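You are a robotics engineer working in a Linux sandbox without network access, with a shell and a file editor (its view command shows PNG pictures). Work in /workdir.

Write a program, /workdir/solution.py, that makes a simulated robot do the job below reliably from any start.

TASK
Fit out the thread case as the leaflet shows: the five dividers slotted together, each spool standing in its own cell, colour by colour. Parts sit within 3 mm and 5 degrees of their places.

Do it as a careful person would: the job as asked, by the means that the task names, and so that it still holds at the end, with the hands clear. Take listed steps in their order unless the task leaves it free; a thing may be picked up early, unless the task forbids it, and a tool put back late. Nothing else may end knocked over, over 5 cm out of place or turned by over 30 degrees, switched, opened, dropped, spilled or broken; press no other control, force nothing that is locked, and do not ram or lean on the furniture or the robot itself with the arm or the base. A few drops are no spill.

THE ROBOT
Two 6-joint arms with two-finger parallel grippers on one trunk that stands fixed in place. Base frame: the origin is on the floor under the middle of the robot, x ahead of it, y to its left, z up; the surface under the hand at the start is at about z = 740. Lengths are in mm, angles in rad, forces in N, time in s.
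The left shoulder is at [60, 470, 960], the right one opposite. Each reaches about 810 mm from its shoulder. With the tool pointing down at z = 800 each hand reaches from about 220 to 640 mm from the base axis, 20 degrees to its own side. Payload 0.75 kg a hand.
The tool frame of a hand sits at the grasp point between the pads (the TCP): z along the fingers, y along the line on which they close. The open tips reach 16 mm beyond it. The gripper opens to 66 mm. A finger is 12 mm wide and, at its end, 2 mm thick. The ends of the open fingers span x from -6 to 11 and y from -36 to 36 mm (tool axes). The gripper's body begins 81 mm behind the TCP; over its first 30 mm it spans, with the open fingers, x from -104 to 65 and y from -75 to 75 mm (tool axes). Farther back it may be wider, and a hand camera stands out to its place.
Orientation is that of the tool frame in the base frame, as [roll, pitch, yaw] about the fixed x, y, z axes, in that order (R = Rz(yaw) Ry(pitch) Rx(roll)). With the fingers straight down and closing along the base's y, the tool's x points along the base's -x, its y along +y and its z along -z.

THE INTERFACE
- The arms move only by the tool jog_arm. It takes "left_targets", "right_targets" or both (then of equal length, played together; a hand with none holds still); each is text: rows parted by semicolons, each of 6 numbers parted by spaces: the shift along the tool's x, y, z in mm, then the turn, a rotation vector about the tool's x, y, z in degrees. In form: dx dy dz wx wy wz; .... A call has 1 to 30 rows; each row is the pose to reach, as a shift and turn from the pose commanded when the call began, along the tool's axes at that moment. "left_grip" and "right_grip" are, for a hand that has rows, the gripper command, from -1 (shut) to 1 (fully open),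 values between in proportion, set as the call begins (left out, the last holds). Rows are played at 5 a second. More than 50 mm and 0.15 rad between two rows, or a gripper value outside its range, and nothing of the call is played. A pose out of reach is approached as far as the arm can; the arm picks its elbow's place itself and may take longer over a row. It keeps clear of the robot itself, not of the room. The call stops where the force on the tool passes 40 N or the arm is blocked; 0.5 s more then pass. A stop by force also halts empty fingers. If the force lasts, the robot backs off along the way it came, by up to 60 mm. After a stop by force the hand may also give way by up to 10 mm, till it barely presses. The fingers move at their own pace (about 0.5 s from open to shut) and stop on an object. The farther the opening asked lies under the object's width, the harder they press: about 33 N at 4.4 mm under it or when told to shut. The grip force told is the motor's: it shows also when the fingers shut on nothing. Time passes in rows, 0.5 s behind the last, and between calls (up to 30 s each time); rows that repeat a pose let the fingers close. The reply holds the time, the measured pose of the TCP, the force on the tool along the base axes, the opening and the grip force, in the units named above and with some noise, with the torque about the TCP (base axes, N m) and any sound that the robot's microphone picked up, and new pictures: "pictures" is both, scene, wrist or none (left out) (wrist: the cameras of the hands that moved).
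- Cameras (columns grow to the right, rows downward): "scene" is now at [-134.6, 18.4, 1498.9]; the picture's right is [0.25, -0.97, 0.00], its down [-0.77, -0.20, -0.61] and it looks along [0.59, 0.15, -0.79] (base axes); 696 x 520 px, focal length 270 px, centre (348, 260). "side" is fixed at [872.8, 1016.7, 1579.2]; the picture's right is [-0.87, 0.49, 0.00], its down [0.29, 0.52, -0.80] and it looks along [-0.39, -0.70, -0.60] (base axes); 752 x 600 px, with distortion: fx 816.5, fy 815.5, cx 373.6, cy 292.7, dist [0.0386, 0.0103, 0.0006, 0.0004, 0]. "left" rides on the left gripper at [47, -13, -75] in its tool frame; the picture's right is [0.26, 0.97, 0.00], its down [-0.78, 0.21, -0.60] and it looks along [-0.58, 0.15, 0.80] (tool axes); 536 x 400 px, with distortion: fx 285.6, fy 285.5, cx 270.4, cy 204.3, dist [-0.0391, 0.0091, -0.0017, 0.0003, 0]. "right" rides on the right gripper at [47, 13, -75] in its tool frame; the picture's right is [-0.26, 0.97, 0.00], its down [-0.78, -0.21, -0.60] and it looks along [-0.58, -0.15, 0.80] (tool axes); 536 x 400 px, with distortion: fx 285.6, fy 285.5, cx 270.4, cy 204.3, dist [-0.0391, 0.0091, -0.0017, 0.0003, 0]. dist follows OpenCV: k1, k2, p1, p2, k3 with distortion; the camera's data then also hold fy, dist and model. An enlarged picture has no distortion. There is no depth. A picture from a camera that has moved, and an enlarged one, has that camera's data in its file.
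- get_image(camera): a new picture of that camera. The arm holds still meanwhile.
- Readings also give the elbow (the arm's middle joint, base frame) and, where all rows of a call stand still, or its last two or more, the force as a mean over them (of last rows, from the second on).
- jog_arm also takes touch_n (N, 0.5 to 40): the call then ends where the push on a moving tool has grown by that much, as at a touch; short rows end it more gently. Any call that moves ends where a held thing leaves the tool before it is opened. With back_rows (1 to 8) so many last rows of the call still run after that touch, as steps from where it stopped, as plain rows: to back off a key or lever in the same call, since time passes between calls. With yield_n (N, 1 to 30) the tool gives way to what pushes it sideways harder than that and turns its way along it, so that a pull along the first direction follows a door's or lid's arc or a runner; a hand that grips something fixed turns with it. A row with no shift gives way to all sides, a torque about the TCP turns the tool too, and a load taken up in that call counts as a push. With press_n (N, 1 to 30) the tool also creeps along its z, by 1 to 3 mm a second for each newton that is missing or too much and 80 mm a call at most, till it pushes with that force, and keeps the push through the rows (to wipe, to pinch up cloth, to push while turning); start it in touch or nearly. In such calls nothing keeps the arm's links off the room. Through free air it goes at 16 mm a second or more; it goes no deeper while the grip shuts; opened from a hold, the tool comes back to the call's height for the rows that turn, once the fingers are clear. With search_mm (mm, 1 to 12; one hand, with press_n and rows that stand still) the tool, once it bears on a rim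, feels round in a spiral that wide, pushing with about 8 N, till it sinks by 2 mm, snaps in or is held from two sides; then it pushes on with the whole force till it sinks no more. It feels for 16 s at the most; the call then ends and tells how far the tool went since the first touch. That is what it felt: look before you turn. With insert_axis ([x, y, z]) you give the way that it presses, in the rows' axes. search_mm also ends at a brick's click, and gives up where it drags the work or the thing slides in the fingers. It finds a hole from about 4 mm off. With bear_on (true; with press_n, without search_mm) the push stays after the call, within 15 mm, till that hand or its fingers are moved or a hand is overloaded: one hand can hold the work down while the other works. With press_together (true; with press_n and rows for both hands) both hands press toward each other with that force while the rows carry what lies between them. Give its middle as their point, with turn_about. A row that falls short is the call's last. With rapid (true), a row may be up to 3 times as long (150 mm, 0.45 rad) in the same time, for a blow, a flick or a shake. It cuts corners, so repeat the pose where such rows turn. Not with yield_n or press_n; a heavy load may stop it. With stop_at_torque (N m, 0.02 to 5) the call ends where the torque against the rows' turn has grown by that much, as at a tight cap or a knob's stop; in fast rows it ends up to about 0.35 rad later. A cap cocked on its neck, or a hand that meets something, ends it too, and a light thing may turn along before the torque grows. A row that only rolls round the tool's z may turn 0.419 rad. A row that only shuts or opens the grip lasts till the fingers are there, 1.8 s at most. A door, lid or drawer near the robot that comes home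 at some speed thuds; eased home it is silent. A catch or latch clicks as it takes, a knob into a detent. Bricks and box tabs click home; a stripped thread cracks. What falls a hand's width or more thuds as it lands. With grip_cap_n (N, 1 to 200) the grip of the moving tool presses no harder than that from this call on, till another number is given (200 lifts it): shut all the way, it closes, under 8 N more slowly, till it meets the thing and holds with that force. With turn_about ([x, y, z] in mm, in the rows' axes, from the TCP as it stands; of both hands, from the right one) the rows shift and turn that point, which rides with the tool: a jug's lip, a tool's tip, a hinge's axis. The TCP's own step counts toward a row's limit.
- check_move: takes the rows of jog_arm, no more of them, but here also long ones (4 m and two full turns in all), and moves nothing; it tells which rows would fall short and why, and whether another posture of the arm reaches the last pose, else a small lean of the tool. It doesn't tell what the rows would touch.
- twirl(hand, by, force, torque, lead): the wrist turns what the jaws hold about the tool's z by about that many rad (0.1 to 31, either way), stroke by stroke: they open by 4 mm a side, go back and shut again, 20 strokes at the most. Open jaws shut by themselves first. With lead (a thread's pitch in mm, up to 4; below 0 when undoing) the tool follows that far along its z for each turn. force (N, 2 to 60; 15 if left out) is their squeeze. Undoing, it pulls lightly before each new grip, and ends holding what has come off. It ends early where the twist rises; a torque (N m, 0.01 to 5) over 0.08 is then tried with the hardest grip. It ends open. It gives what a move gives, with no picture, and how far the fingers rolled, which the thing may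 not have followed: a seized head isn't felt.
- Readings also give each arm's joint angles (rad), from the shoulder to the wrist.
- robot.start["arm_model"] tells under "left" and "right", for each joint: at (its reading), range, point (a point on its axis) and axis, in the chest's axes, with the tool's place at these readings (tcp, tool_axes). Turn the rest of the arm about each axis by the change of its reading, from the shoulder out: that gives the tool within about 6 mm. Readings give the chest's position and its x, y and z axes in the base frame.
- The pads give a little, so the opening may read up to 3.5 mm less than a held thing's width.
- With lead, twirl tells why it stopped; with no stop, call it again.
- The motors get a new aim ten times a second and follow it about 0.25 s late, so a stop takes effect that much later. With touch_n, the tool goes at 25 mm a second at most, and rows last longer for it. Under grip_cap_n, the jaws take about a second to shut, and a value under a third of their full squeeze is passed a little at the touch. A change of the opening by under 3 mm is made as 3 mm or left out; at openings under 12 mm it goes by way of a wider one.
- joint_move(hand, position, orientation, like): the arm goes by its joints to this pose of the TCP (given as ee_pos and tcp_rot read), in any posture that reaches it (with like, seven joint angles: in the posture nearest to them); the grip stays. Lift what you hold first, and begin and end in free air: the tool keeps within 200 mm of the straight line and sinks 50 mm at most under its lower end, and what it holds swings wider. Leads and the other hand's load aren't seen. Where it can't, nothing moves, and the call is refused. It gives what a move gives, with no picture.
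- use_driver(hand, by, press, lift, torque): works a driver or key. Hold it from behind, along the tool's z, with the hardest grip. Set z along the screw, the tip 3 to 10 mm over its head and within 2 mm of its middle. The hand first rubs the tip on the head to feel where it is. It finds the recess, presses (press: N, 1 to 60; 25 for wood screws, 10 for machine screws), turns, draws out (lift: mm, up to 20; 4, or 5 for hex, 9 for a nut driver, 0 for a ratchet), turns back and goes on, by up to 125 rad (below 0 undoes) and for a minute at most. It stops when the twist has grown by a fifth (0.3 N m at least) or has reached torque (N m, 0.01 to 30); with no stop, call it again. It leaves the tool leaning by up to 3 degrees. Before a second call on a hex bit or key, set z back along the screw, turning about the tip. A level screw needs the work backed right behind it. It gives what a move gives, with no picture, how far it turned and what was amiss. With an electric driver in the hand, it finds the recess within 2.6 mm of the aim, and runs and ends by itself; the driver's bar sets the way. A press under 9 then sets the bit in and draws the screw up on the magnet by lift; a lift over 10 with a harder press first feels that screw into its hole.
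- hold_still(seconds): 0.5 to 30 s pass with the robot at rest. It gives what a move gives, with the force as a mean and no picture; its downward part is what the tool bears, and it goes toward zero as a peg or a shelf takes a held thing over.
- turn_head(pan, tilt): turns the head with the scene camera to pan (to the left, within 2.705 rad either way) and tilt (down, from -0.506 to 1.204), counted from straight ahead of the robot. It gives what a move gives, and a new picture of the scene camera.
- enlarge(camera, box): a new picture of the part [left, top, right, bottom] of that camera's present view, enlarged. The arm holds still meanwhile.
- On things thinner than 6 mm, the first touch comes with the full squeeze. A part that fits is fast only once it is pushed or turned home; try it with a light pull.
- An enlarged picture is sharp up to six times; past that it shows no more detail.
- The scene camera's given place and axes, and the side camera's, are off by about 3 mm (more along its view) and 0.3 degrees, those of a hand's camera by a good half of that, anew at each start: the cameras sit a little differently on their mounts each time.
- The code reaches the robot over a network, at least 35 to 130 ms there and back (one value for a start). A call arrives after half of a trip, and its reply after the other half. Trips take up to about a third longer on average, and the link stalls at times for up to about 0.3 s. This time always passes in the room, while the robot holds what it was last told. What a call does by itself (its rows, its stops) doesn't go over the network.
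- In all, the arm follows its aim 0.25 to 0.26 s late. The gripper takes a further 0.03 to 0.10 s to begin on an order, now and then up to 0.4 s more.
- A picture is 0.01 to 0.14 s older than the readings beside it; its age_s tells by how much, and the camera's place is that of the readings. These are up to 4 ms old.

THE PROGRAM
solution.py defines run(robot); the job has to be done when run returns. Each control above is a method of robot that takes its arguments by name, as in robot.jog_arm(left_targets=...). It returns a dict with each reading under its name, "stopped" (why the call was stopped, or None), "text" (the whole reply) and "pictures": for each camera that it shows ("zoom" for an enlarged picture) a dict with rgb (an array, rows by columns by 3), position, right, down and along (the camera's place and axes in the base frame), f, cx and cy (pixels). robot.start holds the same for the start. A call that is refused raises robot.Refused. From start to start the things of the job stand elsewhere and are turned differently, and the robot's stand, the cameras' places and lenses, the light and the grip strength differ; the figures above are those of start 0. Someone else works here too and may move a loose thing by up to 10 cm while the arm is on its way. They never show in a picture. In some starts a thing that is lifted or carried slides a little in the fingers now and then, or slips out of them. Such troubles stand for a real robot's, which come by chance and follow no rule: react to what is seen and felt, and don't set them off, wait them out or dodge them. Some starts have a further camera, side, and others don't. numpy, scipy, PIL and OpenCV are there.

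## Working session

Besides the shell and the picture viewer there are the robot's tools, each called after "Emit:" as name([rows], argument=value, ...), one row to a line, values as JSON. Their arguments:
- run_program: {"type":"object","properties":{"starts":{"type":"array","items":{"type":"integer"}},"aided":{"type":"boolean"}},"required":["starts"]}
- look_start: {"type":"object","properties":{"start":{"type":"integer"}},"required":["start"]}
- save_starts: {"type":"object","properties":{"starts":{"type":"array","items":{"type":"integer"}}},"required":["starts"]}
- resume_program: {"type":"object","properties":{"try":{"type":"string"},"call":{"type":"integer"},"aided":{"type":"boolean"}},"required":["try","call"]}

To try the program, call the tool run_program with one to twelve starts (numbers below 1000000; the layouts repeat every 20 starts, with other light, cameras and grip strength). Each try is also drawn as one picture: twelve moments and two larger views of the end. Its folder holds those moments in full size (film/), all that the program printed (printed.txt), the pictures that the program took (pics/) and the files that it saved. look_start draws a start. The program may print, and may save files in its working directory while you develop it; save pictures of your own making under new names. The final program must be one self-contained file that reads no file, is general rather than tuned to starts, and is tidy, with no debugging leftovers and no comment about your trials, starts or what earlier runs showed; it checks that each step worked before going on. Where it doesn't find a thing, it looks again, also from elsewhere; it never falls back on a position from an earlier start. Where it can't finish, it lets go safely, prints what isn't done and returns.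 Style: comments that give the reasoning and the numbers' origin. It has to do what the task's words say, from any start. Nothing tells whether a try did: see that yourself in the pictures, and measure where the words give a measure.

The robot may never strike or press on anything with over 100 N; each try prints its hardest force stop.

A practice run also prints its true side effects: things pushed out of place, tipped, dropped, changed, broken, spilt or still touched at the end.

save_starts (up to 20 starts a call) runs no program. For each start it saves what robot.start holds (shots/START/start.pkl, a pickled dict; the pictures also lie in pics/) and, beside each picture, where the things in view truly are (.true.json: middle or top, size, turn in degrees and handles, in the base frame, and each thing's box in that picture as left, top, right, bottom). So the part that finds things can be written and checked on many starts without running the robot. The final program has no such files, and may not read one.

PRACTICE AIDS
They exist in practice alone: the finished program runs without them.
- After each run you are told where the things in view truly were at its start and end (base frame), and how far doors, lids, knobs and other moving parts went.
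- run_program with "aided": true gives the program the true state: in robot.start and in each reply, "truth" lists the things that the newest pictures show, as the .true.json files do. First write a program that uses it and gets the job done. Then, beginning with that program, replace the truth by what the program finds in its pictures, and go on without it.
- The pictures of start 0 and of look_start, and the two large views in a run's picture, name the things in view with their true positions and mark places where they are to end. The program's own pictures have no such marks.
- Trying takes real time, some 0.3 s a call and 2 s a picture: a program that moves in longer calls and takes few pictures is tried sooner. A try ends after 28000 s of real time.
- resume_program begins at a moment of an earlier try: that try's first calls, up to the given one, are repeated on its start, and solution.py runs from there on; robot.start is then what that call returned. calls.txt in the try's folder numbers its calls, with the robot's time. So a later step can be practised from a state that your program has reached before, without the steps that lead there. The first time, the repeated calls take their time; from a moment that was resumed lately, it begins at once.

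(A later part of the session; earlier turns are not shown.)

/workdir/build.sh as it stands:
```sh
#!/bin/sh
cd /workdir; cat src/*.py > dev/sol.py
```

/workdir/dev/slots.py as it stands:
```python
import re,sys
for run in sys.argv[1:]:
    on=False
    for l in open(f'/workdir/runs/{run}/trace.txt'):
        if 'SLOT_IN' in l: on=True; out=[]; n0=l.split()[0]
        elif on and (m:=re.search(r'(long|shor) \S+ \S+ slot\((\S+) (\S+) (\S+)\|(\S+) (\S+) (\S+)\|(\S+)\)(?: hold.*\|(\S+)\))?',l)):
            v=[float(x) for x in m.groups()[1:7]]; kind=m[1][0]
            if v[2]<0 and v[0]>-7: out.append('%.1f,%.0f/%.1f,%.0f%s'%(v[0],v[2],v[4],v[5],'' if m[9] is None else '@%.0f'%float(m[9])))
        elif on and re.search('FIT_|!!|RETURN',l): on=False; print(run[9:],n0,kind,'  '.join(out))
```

```bash
cd /workdir && cat src/h_job.py; cat dev/harness.py
```

```text
# ---------------------------------------------------------------------------------------------
# The spools, and the job as a whole.
# ---------------------------------------------------------------------------------------------

# Grasps across the thread, by the angle between the fingers and the spool's axis. From above they
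# take it high up, which keeps them out of the cell; from the side they take it at the middle and
# with their tips, which keeps them off the table.
ANGLES = np.outer((0, 12, 21, 28, 35, 42, 50, 70, 90, 105, 120), (1, -1)).ravel()[1:]
STEEP = np.digitize(abs(ANGLES), (38, 55))
AROUND = np.array(turns(10, stop=360))
SPOOL_GRASPS = np.array([AROUND @ shift(z=(50, 38, 30)[kind]) @ tilted(angle) @ shift(z=(0, -2, -9)[kind])
                         for angle, kind in zip(ANGLES, STEEP)])
NARROW = 12.0                       # how much wider than a spool the fingers open where room is short
GAPES = np.where(STEEP == 2, NARROW, GAPE)


def uneven(tools):
    """The cost of having one finger lower than the other."""
    return (tools[..., 2, 1] / 0.2) ** 2


class Job(Fitter):
    checked = False                 # whether the case was gone over since the last spool went in

    def free_spots(self, spool, rests):
        """Poses in which a spool could be left for a moment, each with a cost for being hemmed in."""
        points = TopView.grid(np.arange(270, 560, 30), np.arange(-570, 571, 30)).reshape(-1, 3) + Z * TABLE
        on_board = (abs(carry(inv(self.board.pose), points)[:, :2]) < self.board.shape.half[:2] - 25).all(1)
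        points[on_board] += Z * PLANK
        room = np.min([np.where(on_board & (body is self.board), np.inf, body.distance(points + 4 * Z))
                       for body in self.bodies if body is not spool] + [-self.table.distance(points)], 0)
        return [(shift(*point) @ rest, (45 / gap) ** 2)
                for point, gap in zip(points, room) for rest in rests if gap > 32 + 12 * lean(rest)]

    def plan_way(self, spool, goal, spots):
        """The cheapest way to the goal, straight or by way of one of the spots; with no goal, to
        any spot from which the spool can be stood up. The room for the hand takes long to work
        out, so that is done only for the grasps of whichever way is the cheapest so far."""
        places = np.array([spool.pose, spool.pose if goal is None else goal] + [pose for pose, _ in spots])
        tools = places[:, None, None] @ SPOOL_GRASPS
        costs = np.stack([(self.effort(arm, tools, 70) + uneven(tools)).min(2) for arm in self.arms], 1)
        if goal is None:
            costs[1] = np.where(STEEP < 2, 0, np.inf)
        detours, checked = np.array([np.inf, np.inf if goal is None else 0] + [2 + cost for _, cost in spots]), {}
        while True:
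            there, onward = costs[0] + costs, costs + costs[1]
            onward[1] = 0
            total = there.min((1, 2)) + onward.min((1, 2)) + detours
            place = total.argmin()
            first, second = (np.unravel_index(leg[place].argmin(), leg.shape[1:]) for leg in (there, onward))
            needed = [(0, *first), (place, *first)] + [(place, *second), (1, *second)] * int(place > 1)
            needed = [key for key in needed if key not in checked and (key[0] != 1 or goal is not None)]
            if np.isinf(total[place]):
                return (np.inf,)
            if not needed:
                self.note(spool.name, first[0], ANGLES[first[1]], total[place].round(1), "" if place == 1 else places[place][:2, 3].round(), "L" * int(lean(places[place])))
                return total[place], self.arms[first[0]], tools[0, first[1], checked[0, *first]], GAPES[first[1]], places[place]
            for key in needed:
                costs[key], checked[key] = self.best(self.arms[key[1]], tools[key[::2]],
                                                     THREAD + (NARROW if key[0] == 1 else GAPES[key[2]]), 70,
                                                     [spool], uneven(tools[key[::2]]))

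    def plan_spool(self, spool, goal):
        """The arm, the pose that takes the spool, and where to put it: straight into its cell, or
        else, to be taken anew, upright or at least lying at a better place."""
        cost, *plan = self.plan_way(spool, goal, self.free_spots(spool, [np.eye(4)]))
        if cost > 14 and lean(spool.pose) > FALLEN:
            cost, *plan = self.plan_way(spool, None, self.free_spots(spool, turns(45, stop=360) @ LYING))
        if np.isinf(cost):
            raise Trouble(f"the {spool.name} or its cell is out of reach")
        return plan

    def plan_held(self, arm, goal):
        """Where a spool that is in the hand already can go as it is held: best into its cell."""
        spots = [(goal, -12)] + self.free_spots(arm.held, [np.eye(4), *turns(45, stop=360) @ LYING])
        tools = np.array([pose for pose, _ in spots])[:, None] @ AROUND @ inv(arm.hold)
        extra = uneven(tools) + np.c_[[cost + 5 * lean(pose) for pose, cost in spots]]
        _, number = self.best(arm, np.concatenate(tools), THREAD + 7, 72, (), extra.ravel())
        if number is None:
            raise Trouble(f"the {arm.held.name} cannot be set down as it is held")
        return spots[number // len(AROUND)][0]

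    def note(self, *words):
        pass

    def set_down(self, arm, place):
        """Lower the held spool onto a place, centre it just above, and let go."""
        spool, base = arm.held, self.ground(carry(place, arm.held.shape.middle)) or self.table
        wanted = (self.case, spool) if base is self.case else (spool,)
        tools = place @ AROUND @ inv(arm.hold)
        _, number, gape = min(((*self.best(arm, tools, THREAD + gape, 72, (), uneven(tools) + 24 / gape), gape)
                               for gape in (GAPE, NARROW, 7)), key=lambda plan: plan[0])
        if number is None:
            raise Trouble(f"the {spool.name} cannot be set down as it is held")
        place = inv(base.pose) @ place @ AROUND[number]

        def tool(height):
            return shift(z=height) @ base.pose @ place @ inv(arm.hold)

        self.go(arm, tool(72))
        self.look(arm, *wanted, wide=True)
        arm.settle(tool(40), 3)
        arm.settle(tool(9), 3)
        self.look(arm, *wanted)
        within = 1.1 if base is self.case else 4
        for _ in range(4):
            arm.settle(tool(2), within, 6)
            self.look(arm, *wanted)
            off = spool.middle - carry(base.pose @ place, spool.shape.middle)
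            if norm(off[:2]) < within and off[2] < 4:
                break
        self.let_go(arm, gape + 1, 60)
        spool.pose = shift(*off[:2]) @ base.pose @ place
        self.measure(arm, spool)

    def misfit(self, spool):
        """How far a spool's foot or top is from where it belongs."""
        if spool.pose is None or spool.on is not self.case:
            return np.inf
        ends, cell = np.outer((0, SPOOL_HEIGHT), Z), CELLS[self.spools.index(spool)]
        return norm(carry(inv(self.case.pose @ cell) @ spool.pose, ends) - ends, axis=1).max()

    def measure(self, arm, *spools):
        """Look at spools; those within the task's 3 mm, less the measuring error, are seated."""
        for spool in spools:
            spool.slot = None
        self.look(arm, *spools, *[self.case] * (spools[0].on is self.case))
        for spool in spools:
            if self.misfit(spool) < 2.3:
                spool.slot = inv(self.case.pose) @ spool.pose

    def inspect(self, *spools):
        middle = np.mean([spool.middle for spool in spools], 0)
        arm = self.nearest(middle)
        self.acquaint(arm)
        if not self.view(arm, middle, 190) and not self.view(arm, middle, 260):
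            raise Trouble(f"the {spools[0].name} is too far off to be measured")
        self.measure(arm, *spools)

    def check_case(self):
        """A finger may have nudged a neighbour: measure all spools anew, half the case at a time."""
        for side in (-1, 1):
            self.inspect(*(spool for spool, cell in zip(self.spools, CELLS) if cell[0, 3] * side > 0))
        self.checked = True

    def fit_spool(self, spool, cell):
        self.acquaint(self.nearest(self.board.middle))
        if spool.on not in self.arms and (spool.pose is None or lean(spool.pose) > FALLEN):
            self.search(spool)
        if self.misfit(spool) < 6:                  # nearly right: measure again before meddling
            self.inspect(spool)
            if spool.slot is not None:
                return
        self.checked = False
        if spool.on in self.arms:
            arm, place = spool.on, self.plan_held(spool.on, self.case.pose @ cell)
        else:
            arm, tool, gape, place = self.plan_spool(spool, self.case.pose @ cell)
            self.pick(arm, spool, tool, THREAD, 70, gape)
        self.set_down(arm, self.case.pose @ cell if self.ground(place[:3, 3]) is self.case else place)

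    def steps(self):
        """What is left to do, in the leaflet's order: each a name, a method and its arguments."""
        for number, slot in enumerate(SLOTS):
            if not self.filled(slot):
                yield f"slot in {self.dividers[number].name} {number + 1}", self.fit_divider, number
        # The case has to end within 50 mm and 30 degrees of where it stood.
        if self.home is not None:
            away = twist_to(self.case.pose, self.home)
            if norm(away[:3]) > 42 or abs(away[5]) > 22 * DEG:
                yield "put the case back", self.return_case
        for spool, cell in zip(self.spools, CELLS):
            if spool.slot is None:
                yield f"stand the {spool.name} in its cell", self.fit_spool, spool, cell
        if not self.checked:
            yield "check the case", self.check_case

    def withdraw(self):
        """Take the hands out of whatever they were at; what they still hold stays in them."""
        for arm in self.arms:
            if norm(arm.goal - arm.rest) > 0.01:
                arm.follow([arm.q] * 3, push=TOUCHING)
                if arm.held and arm.width < arm.grip - 2:
                    arm.held.pose = arm.held.on = arm.held = None
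                if arm.held:
                    arm.line(raised(arm.pose, max(0, TABLE + 130 - arm.pose[2, 3])), strict=False)
                else:
                    self.let_go(arm, 10, max(0, TABLE + 120 - arm.pose[2, 3]))
                    self.park(arm)

    def put_back(self):
        """Set down what a hand still holds where it was taken."""
        for arm in self.arms:
            if arm.held:
                self.go(arm, raised(arm.held.source @ inv(arm.hold), 60))
                arm.line(arm.held.source @ inv(arm.hold), 8, push=TOUCHING)
                self.let_go(arm, GAPE, 60)

    def work(self):
        """Go through the steps. After any mishap the hands draw back and the table is looked over."""
        tries, lost = collections.Counter(), True
        while step := next(self.steps(), None):
            name, method, *arguments = step
            if tries[name] == 10:
                print("Not done:", "; ".join(step[0] for step in self.steps()))
                break
            try:
                if lost:
                    self.withdraw()
                    self.survey()
                    lost = False
                    continue
                method(*arguments)
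            except (Trouble, self.robot.Refused) as trouble:
                print(f"While trying to {name}: {trouble}")
                lost = True
            tries[name] += 1
        for finish in (self.put_back, self.withdraw):
            with contextlib.suppress(Trouble, self.robot.Refused):
                finish()


def run(robot):
    Job(robot).work()
"""Runs the real Job with logging: trace.txt, log.pkl (calls), states.pkl (before each look/survey/step)."""
from redo import *
from basic import Rec
import traceback, builtins
def snap(o,r):
    f=io.BytesIO()
    class P(pickle.Pickler):
        def persistent_id(s,x):
            if x is r: return 'r'
            if isinstance(x,np.ndarray):
                if x.size>100000: return 'big'
                for i,sl in enumerate(SLOTS):
                    if x is sl: return 'slot%d'%i
    P(f).dump(o); return f.getvalue()
G=types.SimpleNamespace()
def P(*a): print('[%d]'%G.r.n,*a,file=G.f,flush=True)
def f1(v): return ' '.join('%.1f'%x for x in np.ravel(v))
def rel(J,b):
    L=inv(J.case.pose)@b.pose
    if b in J.spools:
        c=min(CELLS,key=lambda c:norm((c-L)[:2,3])); L=inv(c)@L
        return 'cell(%s|%s)'%(f1(L[:3,3]),f1(L[:2,2]/DEG)) if norm(L[:2,3])<40 else 'at(%s|%.0f)'%(f1(b.middle),lean(b.pose)/DEG)
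    if b in J.dividers:
        h=b.shape.half[0]; e=np.array([(h,0,-15),(-h,0,-15)])
        C=min((carry(inv(s@w)@L,e)-e-30*Z for s in SLOTS for w in BOTH_WAYS),key=lambda c:norm(c[:,:2]))
        return 'slot(%s|%s|%.1f)'%(f1(C[0]),f1(C[1]),L[2,1]/DEG) if norm(C[:,:2])<40 else ''
    return 'at(%s %.1f)'%(f1(b.pose[:2,3]),heading(b.pose[:3,0])/DEG) if b is J.case else ''
def traced(name,keep):
    def f(s,*a,**k):
        if keep: pickle.dump((G.r.n,name,snap((s.__dict__,a,k),G.r)),G.s); G.s.flush()
        if name!='look': P(name.upper(),'t=%.0f'%G.r.t,*[getattr(x,'name',getattr(x,'side','')) for x in a])
        try: return getattr(Job,name)(s,*a,**k)
        finally:
            if name=='look' and FITS and len(FITS[-1].looks)==2:
                fit=FITS[-1]; (w,parts),(h,_)=fit.looks; arm=a[0]; sp=lambda *k:'%.0f/%d'%(100*fit.support(*k)[0],fit.support(*k)[1])
                bad=[b.name for b in parts if b not in a and sum((~e.crease).sum() for e in fit.edges if e.body is b)>25 and fit.support(b)[0]<.25]
                P('  r%.0f'%fit.reach0,'w'+sp(None,w),'m%.1f'%norm(fit.freedoms[0].moved[:3]),*[b.name[:4]+' '+sp(b,w)+' '+sp(b,h)+' '+rel(s,b) for b in a[1:]],
                  'hold(%s|%.1f)'%(f1(carry(arm.hold,arm.held.shape.middle)),np.arctan2(arm.hold[0,2],-arm.hold[2,2])/DEG) if arm.held else '',*(['BAD',bad] if bad else []))
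            if name=='survey': P('  missing',[b.name for b in (*s.dividers,*s.spools) if b.pose is None],'lying',[b.name for b in s.spools+s.dividers if b.pose is not None and lean(b.pose)>.2])
    return f
class T(Job):
    def note(s,*a): P('NOTE',*a)
for n in 'look survey fit_divider fit_spool return_case search withdraw'.split(): setattr(T,n,traced(n,True))
for n in 'take slot_in set_down drag hand_over inspect'.split(): setattr(T,n,traced(n,False))
def begin(robot):
    G.r=Rec(robot); G.f=open('trace.txt','w'); G.s=open('states.pkl','wb'); G.t=time.time(); sol.print=lambda *a:P('!!',*a)
def go(robot,action=None):
    begin(robot)
    try: J=T(G.r); (action or T.work)(J)
    except Exception as e: P('!!',traceback.format_exc()); print(repr(e))
    P('END t=%.0f cpu %.0f real %.0f'%(G.r.t,time.process_time(),time.time()-G.t))
def resume(robot,run,call,action=None):
    begin(robot); st=[s for s in states(run) if s[0]==call and s[1]!='look'][0]
    try: J,a,k=restore(st,G.r,T); (action or (lambda J,*a:getattr(J,st[1])(*a)))(J,*a)
    except Exception as e: P('!!',traceback.format_exc()); print(repr(e))
    P('END t=%.0f cpu %.0f real %.0f'%(G.r.t,time.process_time(),time.time()-G.t))
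```

```bash
cd /workdir && ./build.sh && python3 -c "
import sys; sys.path.insert(0,'dev'); import sol" && df -h /workdir | tail -1 && du -sh runs && free -m | head -2
```

```text
/dev/vda        252G  3.5G   78G   5% /
2.0G	runs
               total        used        free      shared  buff/cache   available
Mem:            3984         341        3585          13         286        3642
```

Emit:
run_program(starts=[60,61,62,64,67,73], aided=true)

```text
start 60: the program ran to its end; ended at 1359 s after 895 calls; force stops 0; side effects: none; picture: runs/012_start60/film.png
truly, at the start (base frame, mm): thread case middle [420.0, 64.0, 761.0], turned 37.0 degrees; long divider middle [400.0, 438.0, 763.0], turned 13.0 degrees; long divider middle [432.0, 297.0, 763.0], turned 13.0 degrees; short divider middle [408.0, 403.0, 763.0], turned 13.0 degrees; short divider middle [416.0, 368.0, 763.0], turned 13.0 degrees; short divider middle [424.0, 332.0, 763.0], turned 13.0 degrees; cotton spool middle [434.0, -250.0, 778.0], turned -90.0 degrees; cotton spool middle [277.0, -333.0, 778.0], turned 31.0 degrees; cotton spool middle [532.0, -163.0, 778.0], turned -9.0 degrees; cotton spool middle [366.0, -250.0, 778.0], turned -90.0 degrees; cotton spool middle [502.0, -318.0, 778.0], turned -90.0 degrees; cotton spool middle [213.0, -159.0, 757.0], turned 89.0 degrees; cotton spool middle [366.0, -318.0, 778.0], turned -90.0 degrees; cotton spool middle [502.0, -250.0, 778.0], turned -90.0 degrees; cotton spool middle [366.0, -182.0, 778.0], turned -90.0 degrees; cotton spool middle [434.0, -182.0, 778.0], turned -90.0 degrees
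truly, at the end (base frame, mm): thread case middle [413.0, 75.0, 761.0], turned 39.0 degrees; long divider middle [391.0, 102.0, 767.0], turned -141.0 degrees; long divider middle [423.0, 61.0, 767.0], turned -141.0 degrees; short divider middle [448.0, 114.0, 767.0], turned -51.0 degrees; short divider middle [407.0, 82.0, 767.0], turned -51.0 degrees; short divider middle [367.0, 49.0, 767.0], turned -51.0 degrees; cotton spool middle [314.0, 74.0, 782.0], turned 58.0 degrees; cotton spool middle [355.0, 106.0, 782.0], turned 46.0 degrees; cotton spool middle [394.0, 139.0, 782.0], turned 11.0 degrees; cotton spool middle [436.0, 172.0, 782.0], turned -71.0 degrees; cotton spool middle [347.0, 33.0, 782.0], turned 68.0 degrees; cotton spool middle [387.0, 65.0, 782.0], turned 23.0 degrees; cotton spool middle [428.0, 98.0, 782.0], turned -152.0 degrees; cotton spool middle [467.0, 130.0, 782.0], turned 118.0 degrees; cotton spool middle [378.0, -8.0, 782.0], turned 59.0 degrees; cotton spool middle [419.0, 25.0, 782.0], turned 69.0 degrees

start 61: the program ran to its end; ended at 1019 s after 751 calls; force stops 0; side effects: none; picture: runs/012_start61/film.png
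truly, at the start (base frame, mm): thread case middle [373.0, 58.0, 761.0], turned -18.0 degrees; long divider middle [466.0, 481.0, 763.0], turned -22.0 degrees; long divider middle [412.0, 348.0, 763.0], turned -22.0 degrees; short divider middle [453.0, 448.0, 763.0], turned -22.0 degrees; short divider middle [439.0, 415.0, 763.0], turned -22.0 degrees; short divider middle [426.0, 381.0, 763.0], turned -22.0 degrees; cotton spool middle [434.0, -200.0, 778.0], turned -90.0 degrees; cotton spool middle [298.0, -268.0, 778.0], turned -90.0 degrees; cotton spool middle [536.0, -136.0, 778.0], turned -115.0 degrees; cotton spool middle [366.0, -200.0, 778.0], turned -90.0 degrees; cotton spool middle [592.0, -270.0, 770.0], turned -63.0 degrees; cotton spool middle [298.0, -132.0, 778.0], turned -90.0 degrees; cotton spool middle [366.0, -268.0, 778.0], turned -90.0 degrees; cotton spool middle [502.0, -200.0, 778.0], turned -90.0 degrees; cotton spool middle [366.0, -132.0, 778.0], turned -90.0 degrees; cotton spool middle [434.0, -132.0, 778.0], turned -90.0 degrees
truly, at the end (base frame, mm): thread case middle [371.0, 60.0, 761.0], turned -18.0 degrees; long divider middle [366.0, 44.0, 767.0], turned -18.0 degrees; long divider middle [382.0, 93.0, 767.0], turned -18.0 degrees; short divider middle [324.0, 85.0, 767.0], turned -108.0 degrees; short divider middle [374.0, 68.0, 767.0], turned -108.0 degrees; short divider middle [423.0, 52.0, 767.0], turned -108.0 degrees; cotton spool middle [316.0, 143.0, 782.0], turned -169.0 degrees; cotton spool middle [366.0, 125.0, 782.0], turned 171.0 degrees; cotton spool middle [415.0, 109.0, 782.0], turned 156.0 degrees; cotton spool middle [464.0, 92.0, 782.0], turned 171.0 degrees; cotton spool middle [299.0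, 93.0, 782.0], turned -2.0 degrees; cotton spool middle [349.0, 77.0, 782.0], turned -39.0 degrees; cotton spool middle [397.0, 60.0, 782.0], turned -88.0 degrees; cotton spool middle [448.0, 45.0, 782.0], turned -9.0 degrees; cotton spool middle [283.0, 43.0, 782.0], turned 82.0 degrees; cotton spool middle [332.0, 27.0, 782.0], turned 81.0 degrees

start 62: the program ran to its end; ended at 1139 s after 788 calls; force stops 0; side effects: none; picture: runs/012_start62/film.png
truly, at the start (base frame, mm): thread case middle [427.0, 96.0, 761.0], turned 177.0 degrees; long divider middle [430.0, 446.0, 763.0], turned 32.0 degrees; long divider middle [506.0, 324.0, 763.0], turned 32.0 degrees; short divider middle [449.0, 416.0, 763.0], turned 32.0 degrees; short divider middle [468.0, 385.0, 763.0], turned 32.0 degrees; short divider middle [487.0, 354.0, 763.0], turned 32.0 degrees; cotton spool middle [481.0, -201.0, 778.0], turned -87.0 degrees; cotton spool middle [349.0, -277.0, 778.0], turned -87.0 degrees; cotton spool middle [575.0, -97.0, 778.0], turned 140.0 degrees; cotton spool middle [413.0, -205.0, 778.0], turned -87.0 degrees; cotton spool middle [553.0, -266.0, 778.0], turned -87.0 degrees; cotton spool middle [347.0, -113.0, 778.0], turned 39.0 degrees; cotton spool middle [417.0, -273.0, 778.0], turned -87.0 degrees; cotton spool middle [549.0, -198.0, 778.0], turned -87.0 degrees; cotton spool middle [410.0, -137.0, 778.0], turned -87.0 degrees; cotton spool middle [478.0, -134.0, 778.0], turned -87.0 degrees
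truly, at the end (base frame, mm): thread case middle [426.0, 99.0, 761.0], turned 176.0 degrees; long divider middle [424.0, 64.0, 767.0], turned -4.0 degrees; long divider middle [427.0, 116.0, 767.0], turned 176.0 degrees; short divider middle [373.0, 94.0, 767.0], turned -94.0 degrees; short divider middle [425.0, 90.0, 767.0], turned -94.0 degrees; short divider middle [477.0, 86.0, 767.0], turned 86.0 degrees; cotton spool middle [499.0, 33.0, 782.0], turned 27.0 degrees; cotton spool middle [448.0, 35.0, 782.0], turned 21.0 degrees; cotton spool middle [397.0, 40.0, 782.0], turned 138.0 degrees; cotton spool middle [345.0, 43.0, 782.0], turned 20.0 degrees; cotton spool middle [502.0, 84.0, 782.0], turned -60.0 degrees; cotton spool middle [452.0, 87.0, 782.0], turned 35.0 degrees; cotton spool middle [400.0, 92.0, 782.0], turned -171.0 degrees; cotton spool middle [347.0, 95.0, 782.0], turned -11.0 degrees; cotton spool middle [507.0, 137.0, 782.0], turned 69.0 degrees; cotton spool middle [454.0, 139.0, 782.0], turned -80.0 degrees

start 64: the program ran to its end; ended at 517 s after 399 calls; force stops 0; side effects: none; picture: runs/012_start64/film.png
truly, at the start (base frame, mm): thread case middle [554.0, -24.0, 761.0], turned -100.0 degrees; long divider middle [507.0, 339.0, 763.0], turned -16.0 degrees; long divider middle [468.0, 201.0, 763.0], turned -16.0 degrees; short divider middle [498.0, 305.0, 763.0], turned -16.0 degrees; short divider middle [488.0, 270.0, 763.0], turned -16.0 degrees; short divider middle [478.0, 235.0, 763.0], turned -16.0 degrees; cotton spool middle [534.0, -350.0, 778.0], turned -90.0 degrees; cotton spool middle [398.0, -418.0, 778.0], turned -90.0 degrees; cotton spool middle [601.0, -254.0, 778.0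], turned -7.0 degrees; cotton spool middle [466.0, -350.0, 778.0], turned -90.0 degrees; cotton spool middle [620.0, -416.0, 778.0], turned -90.0 degrees; cotton spool middle [389.0, -256.0, 778.0], turned 30.0 degrees; cotton spool middle [466.0, -418.0, 778.0], turned -90.0 degrees; cotton spool middle [602.0, -350.0, 778.0], turned -90.0 degrees; cotton spool middle [467.0, -282.0, 778.0], turned -90.0 degrees; cotton spool middle [535.0, -282.0, 778.0], turned -90.0 degrees
truly, at the end (base frame, mm): thread case middle [529.0, -17.0, 761.0], turned -100.0 degrees; long divider middle [512.0, -14.0, 767.0], turned -100.0 degrees; long divider middle [563.0, -24.0, 767.0], turned -100.0 degrees; short divider middle [547.0, 32.0, 767.0], turned -10.0 degrees; short divider middle [538.0, -19.0, 767.0], turned -10.0 degrees; short divider middle [528.0, -70.0, 767.0], turned -10.0 degrees; cotton spool middle [603.0, 48.0, 782.0], turned -61.0 degrees; cotton spool middle [398.0, -418.0, 778.0], turned -90.0 degrees; cotton spool middle [601.0, -254.0, 778.0], turned -7.0 degrees; cotton spool middle [466.0, -350.0, 778.0], turned -90.0 degrees; cotton spool middle [620.0, -416.0, 778.0], turned -90.0 degrees; cotton spool middle [389.0, -256.0, 778.0], turned 30.0 degrees; cotton spool middle [466.0, -418.0, 778.0], turned -90.0 degrees; cotton spool middle [602.0, -350.0, 778.0], turned -90.0 degrees; cotton spool middle [467.0, -282.0, 778.0], turned -90.0 degrees; cotton spool middle [535.0, -282.0, 778.0], turned -90.0 degrees

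start 67: the program ran to its end; ended at 1021 s after 740 calls; force stops 0; side effects: none; picture: runs/012_start67/film.png
truly, at the start (base frame, mm): thread case middle [415.0, -128.0, 761.0], turned -99.0 degrees; long divider middle [365.0, 273.0, 763.0], turned 25.0 degrees; long divider middle [426.0, 142.0, 763.0], turned 25.0 degrees; short divider middle [380.0, 240.0, 763.0], turned 25.0 degrees; short divider middle [395.0, 208.0, 763.0], turned 25.0 degrees; short divider middle [411.0, 175.0, 763.0], turned 25.0 degrees; cotton spool middle [430.0, -405.0, 778.0], turned -91.0 degrees; cotton spool middle [206.0, -491.0, 757.0], turned 87.0 degrees; cotton spool middle [500.0, -339.0, 778.0], turned -91.0 degrees; cotton spool middle [362.0, -404.0, 778.0], turned -91.0 degrees; cotton spool middle [497.0, -475.0, 778.0], turned -91.0 degrees; cotton spool middle [263.0, -330.0, 778.0], turned 74.0 degrees; cotton spool middle [361.0, -472.0, 778.0], turned -91.0 degrees; cotton spool middle [498.0, -407.0, 778.0], turned -91.0 degrees; cotton spool middle [364.0, -336.0, 778.0], turned -91.0 degrees; cotton spool middle [436.0, -305.0, 778.0], turned 2.0 degrees
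truly, at the end (base frame, mm): thread case middle [398.0, -107.0, 761.0], turned -108.0 degrees; long divider middle [431.0, -118.0, 767.0], turned -108.0 degrees; long divider middle [382.0, -101.0, 767.0], turned 72.0 degrees; short divider middle [390.0, -159.0, 767.0], turned -18.0 degrees; short divider middle [406.0, -109.0, 767.0], turned 162.0 degrees; short divider middle [423.0, -60.0, 767.0], turned 162.0 degrees; cotton spool middle [481.0, -51.0, 782.0], turned 50.0 degrees; cotton spool middle [490.0, -97.0, 812.0], turned 153.0 degrees; cotton spool middle [500.0, -339.0, 778.0], turned -91.0 degrees; cotton spool middle [362.0, -404.0, 778.0], turned -91.0 degrees; cotton spool middle [497.0, -475.0, 778.0], turned -91.0 degrees; cotton spool middle [263.0, -330.0, 778.0], turned 74.0 degrees; cotton spool middle [361.0, -472.0, 778.0], turned -91.0 degrees; cotton spool middle [498.0, -407.0, 778.0], turned -91.0 degrees; cotton spool middle [364.0, -336.0, 778.0], turned -91.0 degrees; cotton spool middle [436.0, -305.0, 778.0], turned 2.0 degrees

start 73: the program ran to its end; ended at 1057 s after 786 calls; force stops 0; side effects: none; picture: runs/012_start73/film.png
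truly, at the start (base frame, mm): thread case middle [343.0, -87.0, 761.0], turned -8.0 degrees; long divider middle [427.0, 314.0, 763.0], turned -35.0 degrees; long divider middle [345.0, 196.0, 763.0], turned -35.0 degrees; short divider middle [406.0, 284.0, 763.0], turned -35.0 degrees; short divider middle [386.0, 255.0, 763.0], turned -35.0 degrees; short divider middle [365.0, 225.0, 763.0], turned -35.0 degrees; cotton spool middle [384.0, -350.0, 778.0], turned -90.0 degrees; cotton spool middle [220.0, -507.0, 757.0], turned 5.0 degrees; cotton spool middle [539.0, -310.0, 757.0], turned 79.0 degrees; cotton spool middle [316.0, -350.0, 778.0], turned -90.0 degrees; cotton spool middle [544.0, -384.0, 770.0], turned -89.0 degrees; cotton spool middle [248.0, -282.0, 778.0], turned -90.0 degrees; cotton spool middle [316.0, -418.0, 778.0], turned -90.0 degrees; cotton spool middle [448.0, -386.0, 778.0], turned -2.0 degrees; cotton spool middle [316.0, -282.0, 778.0], turned -90.0 degrees; cotton spool middle [384.0, -282.0, 778.0], turned -90.0 degrees
truly, at the end (base frame, mm): thread case middle [367.0, -70.0, 761.0], turned 2.0 degrees; long divider middle [368.0, -86.0, 767.0], turned 2.0 degrees; long divider middle [366.0, -34.0, 767.0], turned 2.0 degrees; short divider middle [315.0, -63.0, 767.0], turned -88.0 degrees; short divider middle [367.0, -60.0, 767.0], turned -88.0 degrees; short divider middle [419.0, -58.0, 767.0], turned -88.0 degrees; cotton spool middle [287.0, -11.0, 782.0], turned 112.0 degrees; cotton spool middle [339.0, -9.0, 782.0], turned -65.0 degrees; cotton spool middle [390.0, -7.0, 782.0], turned 120.0 degrees; cotton spool middle [443.0, -5.0, 782.0], turned 32.0 degrees; cotton spool middle [289.0, -64.0, 782.0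], turned 164.0 degrees; cotton spool middle [341.0, -61.0, 782.0], turned -106.0 degrees; cotton spool middle [393.0, -60.0, 782.0], turned -48.0 degrees; cotton spool middle [445.0, -57.0, 782.0], turned 121.0 degrees; cotton spool middle [291.0, -116.0, 782.0], turned 102.0 degrees; cotton spool middle [343.0, -113.0, 782.0], turned 103.0 degrees
```

```bash
cd /workdir && for r in runs/012_*; do echo == $r; grep -E '!!|END' $r/trace.txt | cut -c1-200; done; cd dev; python3 score.py 012_start60 012_start61 012_start62 012_start73 | cut -c1-250; python3 slots.py 012_start{60,61,62,64,67,73} | cut -c1-200
```

```text
== runs/012_start60
[291] !! While trying to stand the orange spool in its cell: the orange spool is not where it was expected
[895] END t=1359 cpu 145 real 1340
== runs/012_start61
[751] END t=1019 cpu 117 real 1094
== runs/012_start62
[36] !! While trying to slot in long divider 1: row 1 steps farther than a row can; nothing moved
[562] !! While trying to stand the brown spool in its cell: the brown spool is not where it was expected
[788] END t=1139 cpu 128 real 1189
== runs/012_start64
[367] !! While trying to stand the orange spool in its cell: the orange spool or its cell is out of reach
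[375] !! While trying to stand the orange spool in its cell: the orange spool or its cell is out of reach
[378] !! While trying to stand the orange spool in its cell: the orange spool or its cell is out of reach
[381] !! While trying to stand the orange spool in its cell: the orange spool or its cell is out of reach
[384] !! While trying to stand the orange spool in its cell: the orange spool or its cell is out of reach
[387] !! While trying to stand the orange spool in its cell: the orange spool or its cell is out of reach
[390] !! While trying to stand the orange spool in its cell: the orange spool or its cell is out of reach
[393] !! While trying to stand the orange spool in its cell: the orange spool or its cell is out of reach
[396] !! While trying to stand the orange spool in its cell: the orange spool or its cell is out of reach
[399] !! While trying to stand the orange spool in its cell: the orange spool or its cell is out of reach
[399] !! Not done: stand the orange spool in its cell; stand the yellow spool in its cell; stand the green spool in its cell; stand the teal spool in its cell; stand the blue spool in its cell; stand 
[399] END t=504 cpu 62 real 613
== runs/012_start67
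[71] !! While trying to slot in long divider 1: the left arm was stopped (stopped in row 5 (left hand): the held thing left the tool; the commanded pose is now the measured one)
[341] !! While trying to slot in short divider 5: the short divider is not right down
[638] !! While trying to stand the orange spool in its cell: the orange spool is not where it was expected
[663] !! While trying to stand the orange spool in its cell: the fingers closed to 0.0 mm on the orange spool
[675] !! While trying to stand the orange spool in its cell: the right hand is not where it was expected
[687] !! While trying to stand the orange spool in its cell: the right hand is not where it was expected
[699] !! While trying to stand the orange spool in its cell: the right hand is not where it was expected
[711] !! While trying to stand the orange spool in its cell: the right hand is not where it was expected
[723] !! While trying to stand the orange spool in its cell: the right hand is not where it was expected
[735] !! While trying to stand the orange spool in its cell: the right hand is not where it was expected
[735] !! Not done: stand the orange spool in its cell; stand the yellow spool in its cell; stand the green spool in its cell; stand the teal spool in its cell; stand the blue spool in its cell; stand 
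[740] END t=1021 cpu 96 real 1112
== runs/012_start73
[786] END t=1057 cpu 127 real 1136
012_start60 div z [0, 0, 0, 0, 0] true 0.7 0.6 1.0 1.0 0.5 0.4 0.5 1.2 1.1 0.6 | est 0.7 1.7 0.9 1.9 1.6 0.7 0.8 0.2 0.3 0.6 1.6 0.6 | diff 0.7 1.1 1.1 0.8 1.2 0.8 0.4 1.0 0.8 1.2
012_start61 div z [0, 0, 0, 0, 0] true 0.8 1.2 0.8 1.5 0.7 0.5 1.5 0.9 0.6 0.9 | est 0.8 1.1 1.4 1.5 0.1 1.0 0.8 1.7 0.2 0.2 0.8 1.7 | diff 0.5 0.4 1.1 1.4 0.9 0.8 1.3 1.2 0.7 0.9
012_start62 div z [0, 0, 0, 0, 0] true 0.5 1.4 1.4 1.5 1.1 1.4 0.7 0.7 0.7 1.4 | est 0.4 1.3 1.2 1.0 0.8 1.0 1.6 0.7 1.3 0.7 0.9 0.6 | diff 0.9 0.5 0.2 0.4 1.2 0.8 1.0 1.2 0.7 1.5
012_start73 div z [0, 0, 0, 0, 0] true 0.6 0.6 0.9 0.5 0.4 0.5 0.6 0.4 0.5 0.4 | est 1.5 1.5 0.8 1.7 0.2 1.0 0.8 1.6 0.6 0.7 1.5 1.3 | diff 0.9 1.0 1.3 1.4 0.2 0.6 0.5 1.3 0.8 0.7
60 [37] l -0.4,-7/-1.1,18@0  0.1,-7/0.4,2@0  0.6,-7/-0.1,-9@0  0.2,-21/0.0,-22@0  0.6,-29/-0.9,-31@-0  0.4,-29/-0.7,-31
60 [82] l -0.4,-8/-0.9,17@-0  -0.1,-9/0.1,2@0  0.5,-9/-0.1,-8@1  0.4,-22/0.0,-24@0  -0.4,-29/-0.8,-30@0  -0.5,-30/-0.4,-30
60 [123] s -1.0,-8/-0.4,18@1  -0.2,-6/-0.8,6@1  0.3,-6/-0.6,-7@1  -0.8,-22/-0.7,-21@1  -0.5,-31/-0.4,-30@1  -0.3,-30/-0.4,-30
60 [162] s -5.3,-5/-0.6,21@0  -0.3,-6/-1.1,20@0  0.3,-5/-0.3,6@0  0.7,-6/-0.1,-8@0  -0.2,-20/-0.6,-22@0  0.4,-30/-0.6,-30@0  0.4,-30/-0.7,-30
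60 [205] s -5.6,-6/2.4,22@0  -1.1,-9/-0.1,17@0  0.1,-6/-0.5,5@1  0.6,-6/-0.4,-8@0  -0.2,-21/-0.2,-21@0  -0.3,-29/-0.7,-30@-0  -0.7,-30/-0.9,-30
61 [37] l -0.4,-8/0.8,16@-0  0.1,-9/-3.3,1@-0  0.8,-9/0.4,-13@-0  0.5,-26/0.7,-27@0  0.5,-30/0.8,-30@0  0.5,-30/-0.2,-30
61 [81] l -0.6,-8/-0.4,17@0  0.5,-7/-1.3,2@0  0.6,-7/0.3,-8@0  0.3,-20/0.3,-23@-0  -0.4,-30/0.6,-29@-0  -0.1,-30/0.3,-29
61 [123] s -1.0,-8/0.6,16@-1  -0.0,-6/2.4,5@-1  0.5,-8/-0.8,-8@-0  0.4,-22/-0.0,-23@-0  -0.0,-30/0.4,-30@-0  -0.2,-30/0.6,-30
61 [166] s -1.1,-9/0.6,16@-0  0.1,-8/2.5,3@-0  0.6,-10/-0.0,-10@0  0.5,-24/0.3,-24@1  -0.0,-30/-0.3,-30@1  0.4,-30/-0.2,-30
61 [209] s -1.1,-8/0.7,17@-0  -0.2,-8/1.7,3@-0  0.6,-9/0.4,-10@-0  0.6,-21/0.5,-21@0  0.4,-29/0.3,-30@-0  0.5,-30/0.3,-30
62 [32] l 
62 [41] l -1.1,-9/-1.6,18@15  -0.4,-10/-0.7,4@16  0.6,-6/-0.4,-7@16  -0.7,-21/-0.6,-19@16  -0.7,-31/-0.6,-30@16  -0.7,-30/0.1,-29
62 [82] l -0.4,-8/0.0,17@0  0.1,-8/-2.9,2@0  0.8,-8/0.1,-10@0  0.7,-23/0.0,-24@0  -0.2,-31/0.3,-28@1  -0.1,-31/0.0,-28
62 [121] s -0.8,-7/-0.0,18@0  -0.1,-6/2.2,4@0  0.6,-7/0.4,-9@0  -0.4,-19/0.4,-19@0  -0.0,-29/0.1,-29@0  -0.1,-29/-0.1,-29
62 [162] s -5.6,-6/3.6,20@-0  -5.5,-6/3.5,21@0  -0.8,-6/-0.2,19@0  -0.0,-6/1.3,4@0  0.2,-7/0.1,-7@1  -0.5,-22/0.2,-21@1  0.3,-29/-0.6,-30@1  0.4,-30/-0.4,-30
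62 [211] s -5.4,-5/3.0,20@0  -5.8,-7/3.4,20@1  -5.7,-6/2.9,20@0  -0.5,-6/0.2,19@0  -0.1,-7/1.6,6@1  0.3,-6/-0.4,-7@2  0.2,-20/-0.0,-21@2  0.2,-30/0.2,-30@2  0.3,-30/0.4,-30
64 [74] l -0.6,-8/0.6,18@0  0.0,-6/2.2,5@0  0.4,-7/-0.9,-7@1  0.1,-20/-0.1,-20@1  -0.2,-30/-0.5,-30@2  -0.0,-30/-0.4,-30
64 [114] l -0.7,-9/2.2,16@-12  0.1,-7/4.6,2@-12  0.0,-9/-3.1,0@-9  -0.0,-8/4.1,1@-9  0.6,-8/-0.0,-11@-9  0.1,-22/0.1,-21@-9  0.3,-30/0.3,-29@-8  0.6,-30/-0.1,-30
64 [160] s -1.5,-8/-1.0,17@0  -0.6,-8/-1.5,3@0  -0.1,-7/0.6,-8@0  0.3,-22/-0.5,-24@-0  0.6,-30/-0.2,-32@-1  0.7,-30/-0.1,-32
64 [199] s -5.8,-0/-2.1,24@0  -4.8,-7/-0.7,18@0  -1.7,-10/-0.9,16@0  -1.2,-10/-4.0,2@0  -0.0,-9/0.1,-12@0  0.5,-25/-0.7,-27@-0  0.4,-31/-0.6,-32@-0  0.4,-31/-0.5,-31
64 [250] s -1.9,-9/-1.9,17@-11  -1.0,-7/-2.6,4@-11  -0.1,-7/-0.1,-9@-11  -0.3,-21/-0.1,-22@-12  0.4,-30/-0.8,-31@-12  0.5,-30/-0.5,-31
67 [93] l -0.4,-7/2.0,16@-12  0.1,-8/3.4,2@-12  0.4,-9/-0.7,-10@-12  0.3,-24/-0.1,-24@-12  -0.3,-30/-0.1,-29@-11  0.0,-30/0.1,-30
67 [136] l -1.2,-8/2.5,16@-16  0.0,-7/3.6,3@-16  0.4,-8/0.0,-8@-16  0.5,-23/0.8,-22@-16  0.2,-30/0.8,-29@-15  0.4,-30/0.6,-29
67 [175] s -0.9,-6/1.0,19@-0  -0.9,-8/-2.8,3@0  -0.4,-8/1.0,-9@0  -0.9,-23/0.2,-23@0  0.1,-31/-0.1,-32@0  0.2,-31/-0.2,-32
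67 [217] s -1.4,-7/-1.1,17@-22  -0.9,-8/-1.9,3@-22  -0.1,-8/0.1,-9@-22  -0.7,-20/0.2,-19@-21  -0.3,-31/0.1,-30@-21  -0.2,-31/-0.3,-30
67 [289] s -3.1,-6/1.0,20@-32  -0.5,-9/-0.5,16@-32  0.0,-9/-1.5,4@-32  3.0,-8/0.2,-9@-32  2.3,-16/1.9,-18@-32  1.8,-21/2.1,-21@-32  0.9,-23/1.1,-22@-32  0.9,-23/0.6,-23@-32  0.5,-24/0.5,-25@-32  0.4,-
67 [363] s -1.0,-9/0.4,18@1  0.3,-8/-0.3,1@0  0.3,-6/2.3,-2@2  -0.2,-7/1.1,6@4  1.6,-5/0.1,-8@3  1.0,-19/-0.0,-19@3  0.9,-29/0.3,-32@2  0.9,-28/-0.1,-32
73 [73] l -0.1,-9/-0.4,15@-12  0.8,-9/-1.6,1@-12  1.4,-10/0.6,-11@-12  0.7,-24/-0.3,-25@-12  0.9,-29/0.1,-31@-13  0.6,-30/0.5,-31
73 [115] l -0.3,-8/-0.7,16@-0  0.3,-8/-2.0,3@-0  0.8,-7/0.5,-9@0  0.2,-22/0.0,-22@0  0.5,-31/-0.0,-31@-0  0.9,-30/-0.3,-31
73 [154] s -6.9,-10/-1.0,14@0  -0.9,-7/0.4,18@-0  -0.2,-6/0.7,6@0  0.4,-5/-0.9,-7@0  0.5,-24/-0.8,-25@0  0.3,-30/-0.3,-30@0  0.4,-30/-0.3,-30
73 [194] s -0.9,-8/1.7,16@-12  -0.3,-6/2.0,6@-12  0.3,-6/-0.2,-7@-11  0.1,-18/0.0,-18@-11  -0.0,-30/0.1,-29@-11  0.3,-30/0.2,-30
73 [236] s -1.2,-10/2.1,16@-12  -0.2,-6/4.0,6@-12  0.4,-6/-0.8,-8@-12  0.4,-18/0.6,-18@-12  0.2,-30/0.4,-29@-12  0.2,-30/0.4,-30
```

```bash
cd /workdir && cat dev/slots.py dev/see.py dev/redo.py dev/why.py dev/dry.py dev/fmt.sh; sed -n 1,30p runs/012_start62/trace.txt | cut -c1-220
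```

```text
import re,sys
for run in sys.argv[1:]:
    on=False
    for l in open(f'/workdir/runs/{run}/trace.txt'):
        if 'SLOT_IN' in l: on=True; out=[]; n0=l.split()[0]
        elif on and (m:=re.search(r'(long|shor) \S+ \S+ slot\((\S+) (\S+) (\S+)\|(\S+) (\S+) (\S+)\|(\S+)\)(?: hold.*\|(\S+)\))?',l)):
            v=[float(x) for x in m.groups()[1:7]]; kind=m[1][0]
            if v[2]<0 and v[0]>-7: out.append('%.1f,%.0f/%.1f,%.0f%s'%(v[0],v[2],v[4],v[5],'' if m[9] is None else '@%.0f'%float(m[9])))
        elif on and re.search('FIT_|!!|RETURN',l): on=False; print(run[9:],n0,kind,'  '.join(out))
"""see.py run call... : redo the looks that ended at these calls and draw them into v/a.png"""
from redo import *
from harness import rel
import glob
for f in glob.glob('/workdir/v/*.png'): os.remove(f)
args=[a for a in sys.argv[1:] if a[0]!='-']; run=args[0]; r=Stub(run); S={s[0]+2:s for s in states(run) if s[1]=='look'}; ims=[]
for n in map(int,args[1:]):
    J,a,k=restore(S[n],r)
    try: J.look(*a,**k)
    except Trouble as e: print(e)
    fit=FITS[-1]; print(n,*[(b.name,round(fit.support(b)[0],2),rel(J,b)) for b in a[1:]])
    im=show(fit,1.3 if '-w' in sys.argv else 1.0); ims.append(im[:,:697] if '-w' in sys.argv else im); cv2.putText(ims[-1],str(n),(4,16),0,.6,(0,255,255),2)
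sheet(ims,2 if '-w' in sys.argv else 1,'/workdir/v/a.png')
"""Redo a recorded step (look, survey) offline with the present code."""
from util import *
import io
class Stub:
    class Refused(Exception): pass
    def __init__(s,run): s.L=[l for l in load(run) if l[1]!='note']; s.n=0; s.off=s.L[1][0]-1
    @property
    def start(s): return full(s.L[0][3])
    def __getattr__(s,name):
        def f(**kw):
            s.n+=1; l=s.L[s.n-s.off]; assert l[1]==name,(s.n,name,l[1]); return full(l[3])
        return f
def states(run):
    out=[]
    with open(f'/workdir/runs/{run}/states.pkl','rb') as f:
        while True:
            try: out.append(pickle.load(f))
            except EOFError: return out
def unsnap(b,r):
    class U(pickle.Unpickler):
        def persistent_load(s,k): return r if k=='r' else SLOTS[int(k[4])] if k[0]=='s' else None
    return U(io.BytesIO(b)).load()
FITS=[]
class Fit2(sol.Fit):
    def __init__(s,looks,bodies,freedoms,reach,*a,**k):
        super().__init__(looks,bodies,freedoms,reach,*a,**k); s.looks,s.freedoms,s.reach0=looks,freedoms,reach; FITS.append(s); del FITS[:-3]
sol.Fit=Fit2
def restore(st,r,cls=None):
    d,a,k=unsnap(st[2],r); J=(cls or Job).__new__(cls or Job); J.__dict__.update(d); r.n=st[0]; return J,a,k
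def show(fit,scale=1.3):
    ims=[draw(p,fit.edges,scale*400/p.size[1]) for p,_ in fit.looks]; n=min(map(len,ims)); return np.hstack([i[:n] for i in ims])
_restore=restore
def restore(st,r,cls=None):
    J,a,k=_restore(st,r,cls); J.case.shape,J.rack.shape=case_shape(),rack_shape()
    for s,c in zip(J.spools,COLOURS): s.shape=spool_shape(c)
    return J,a,k
from harness import *
def why(J,arm,pose,w,ign=()):
    pts=hand_points(arm.side,round(w)); P=carry(pose,pts)
    d=[(b.distance(P).min().round(1),b.name,pts[b.distance(P).argmin()].round().tolist()) for b in J.bodies if b is not arm.held and b not in ign]
    return min(d), P[:,2].min().round()-740
if __name__=='__main__':
  for run in ('010_start3','010_start8'):
    r=Stub(run); st=[s for s in states(run) if s[1]=='fit_divider'][-1]; J,a,k=restore(st,r); arm=J.left; print(a,arm.hold[:3,3])
    for s in J.case.pose@SLOTS[a[0]]@BOTH_WAYS:
        t=s@inv(arm.hold); print(J.effort(arm,t,35),arm.angles_for(t),arm.angles_for(s@slanted(80.5,-10,22,22)@inv(arm.hold)),why(J,arm,t,12))
  run='010_start19'; r=Stub(run); st=[s for s in states(run) if s[1]=='fit_spool'][-1]; J,a,k=restore(st,r); arm=J.right
  for t in (J.case.pose@a[1]@AROUND@inv(arm.hold))[::3]: print(J.effort(arm,t,72),arm.angles_for(t),why(J,arm,t,46))
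"""Kinematic dry run of the whole job on the stored layouts."""
from redo import *
import traceback
ROOMS=pickle.load(open('/workdir/dev/rooms.pkl','rb'))
HID={(0,5):(213,-159,179),(7,1):(206,-491,177),(7,10):(205,-395,177),(13,1):(220,-507,-85),(15,1):(213,-367,171)}
ROWS=[0,0]
def follow(s,path,width=None,push=None,**o):
    s.q=s.goal=np.array(path[-1]); ROWS[0]+=len(path); ROWS[1]+=1
    if width is not None: s.width=min(66,max(width,s.thick))
    s.update()
Arm.follow=follow; Arm.anchor=lambda s:None; Arm.thick=0
class D(Job):
    def look(s,arm,*w,**k):
        arm.errors[0]=1e-9; return [0,0]
    def survey(s): pass
    def note(s,*a): s.out.append(' '.join(map(str,a)).replace(' spool','').strip())
    def take(s,arm,body,pose,t,*a):
        arm.thick=t-1; super().take(arm,body,pose,t,*a)
        if body not in s.spools: s.note(body.name[:4],arm.side[0],round(180-lean(pose)/DEG),(inv(body.pose)@pose)[0,3].round(),)
    def drag(s,p):
        a=s.case.pose; super().drag(p); s.note('DRAG',tw(s.case.pose,a)[[0,1,5]].round())
    def find_part(s,sp,*a): sp.pose=s.true[sp.name] if norm(carry(s.true[sp.name],Z*30)-s.at)<170 else None; return sp.pose is not None
    def view(s,arm,p,*a): s.at=p; return super().view(arm,p,*a)
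    def set_down(s,arm,*a): sp=arm.held; super().set_down(arm,*a); s.true[sp.name]=sp.pose
sol.TopView=type('T',(),{'__init__':lambda *a:None,'grid':staticmethod(TopView.grid)})
def make(k,flip=False,cls=D):
    J=cls(types.SimpleNamespace(start=full(load(SURVEY[k])[0][3]),Refused=Stub.Refused)); R=ROOMS[k]; h=R['table'][0]; J.out=[]
    J.table=Body('table',Boxes([('table',-h[0],h[0],-h[1],h[1],-900,900)]),R['table'][1])
    for b,p in zip((J.case,J.rack,J.board,J.leaflet,*J.dividers,*J.spools),R['poses']): b.pose=p
    for (kk,i),(x,y,a) in HID.items():
        if kk==k: J.spools[i].pose=shift(x,y,TABLE)@turn(Z*(a+180*flip)*DEG)@LYING
    for d in J.dividers: d.on=J.rack
    for s in J.spools: s.on=J.ground(s.middle)
    J.true={s.name:s.pose for s in J.spools}
    return J
if __name__=='__main__':
    for k in map(int,sys.argv[1:]):
        J=make(k%20,k>=20); t=time.process_time(); ROWS[:]=0,0
        print('==',k,[round(float(J.plan_divider(J.left,*p)[0]),1) for p in zip(J.dividers,SLOTS)])
        try: J.work()
        except Exception: print(traceback.format_exc()[-200:])
        print('|'.join(J.out),'cpu %.0f sim %.0f'%(time.process_time()-t,ROWS[0]*.2+ROWS[1]*.6))
uniq | sed -E 's/\.0\|/|/g; s/(red|ora|yel|gre|tea|blu|pur|pin|bro|whi|bla)[a-z]* ([01]) /\1\2 /g; s/(long|shor) l//g' | cut -c1-700
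[0] WITHDRAW t=0
[10] SURVEY t=20
[15]   missing [] lying []
[15] FIT_DIVIDER t=21 
[18]   r44 w91/594 m5.4 case 91/289 96/561 at(429.7 88.5 176.6) 
[21]   r10 w88/691 m3.2 rack 82/292 90/720  
[21] TAKE t=42 left long divider    
[24]   r24 w97/443 m0.7 long 97/96 95/144  
[27]   r6 w97/448 m0.3 long 95/104 96/142  
[31]   r6 w99/311 m0.4 long 96/70 95/92  
[32] SLOT_IN t=55 left 
[35]   r23 w95/282 m1.4 case 93/173 97/532 at(429.7 88.5 176.6) long 96/78 96/114 slot(-26.1 1.9 -21.3|-10.5 1.9 58.7|0.5) hold(23.1 0.2 28.9|14.8)
[36] !! While trying to slot in long divider 1: row 1 steps farther than a row can; nothing moved
[36] WITHDRAW t=59
[38] SURVEY t=62
[41]   missing [] lying ['long divider']
[41] FIT_DIVIDER t=62 
[41] SLOT_IN t=62 left 
[45]   r24 w87/274 m0.7 case 87/168 97/408 at(429.7 88.5 176.6) long 96/78 89/25 slot(-8.2 -2.0 23.8|-6.7 -2.4 48.3|-0.3) hold(22.9 0.1 29.2|14.7)
[48]   r6 w95/257 m0.2 case 96/161 97/395 at(429.7 88.5 176.6) long 96/78 88/23 slot(-10.2 -1.1 4.9|-8.7 -0.4 30.3|-0.1) hold(22.8 0.1 29.3|14.6)
[51]   r6 w94/237 m0.4 case 95/154 96/381 at(429.7 88.5 176.6) long 96/77 87/20 slot(-9.1 -0.6 -8.0|-7.6 -0.2 17.5|0.0) hold(22.8 0.1 29.3|14.6)
[54]   r6 w95/237 m0.1 case 96/153 97/395 at(429.7 88.5 176.6) long 96/78 88/23 slot(-1.1 -1.8 -9.2|0.7 -1.6 17.9|0.1) hold(22.5 0.1 30.3|15.2)
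[57]   r6 w95/220 m0.2 case 94/137 96/371 at(429.7 88.5 176.6) long 96/80 77/10 slot(-0.4 -1.5 -9.9|0.0 -0.7 4.3|0.4) hold(22.4 0.0 30.7|15.6)
[60]   r6 w93/209 m0.4 case 90/131 97/367 at(430.0 88.5 176.5) long 96/76 0/0 slot(0.6 -1.2 -6.5|0.6 -0.4 -6.8|0.1) hold(22.1 0.1 30.6|15.9)
[63]   r6 w92/192 m0.3 case 88/116 98/365 at(430.0 88.5 176.5) long 96/76 0/0 slot(-0.7 -0.4 -20.8|-0.7 -0.6 -19.2|-0.0) hold(22.0 0.1 30.4|16.2)
[66]   r6 w89/164 m0.2 case 82/92 96/354 at(429.9 88.8 176.5) long 95/72 0/0 slot(-0.7 -0.4 -31.2|-0.7 -0.6 -30.4|0.1) hold(22.0 0.1 30.4|16.2)
[70]   r6 w87/254 m0.4 case 88/169 97/369 at(429.9 88.8 176.5) long 95/76 93/43 slot(-0.7 -0.2 -30.4|-0.7 0.1 -29.1|0.2) 
[70] FIT_DIVIDER t=107 
[70] TAKE t=107 left long divider    
[74]   r23 w96/458 m1.3 long 96/80 97/98  
```

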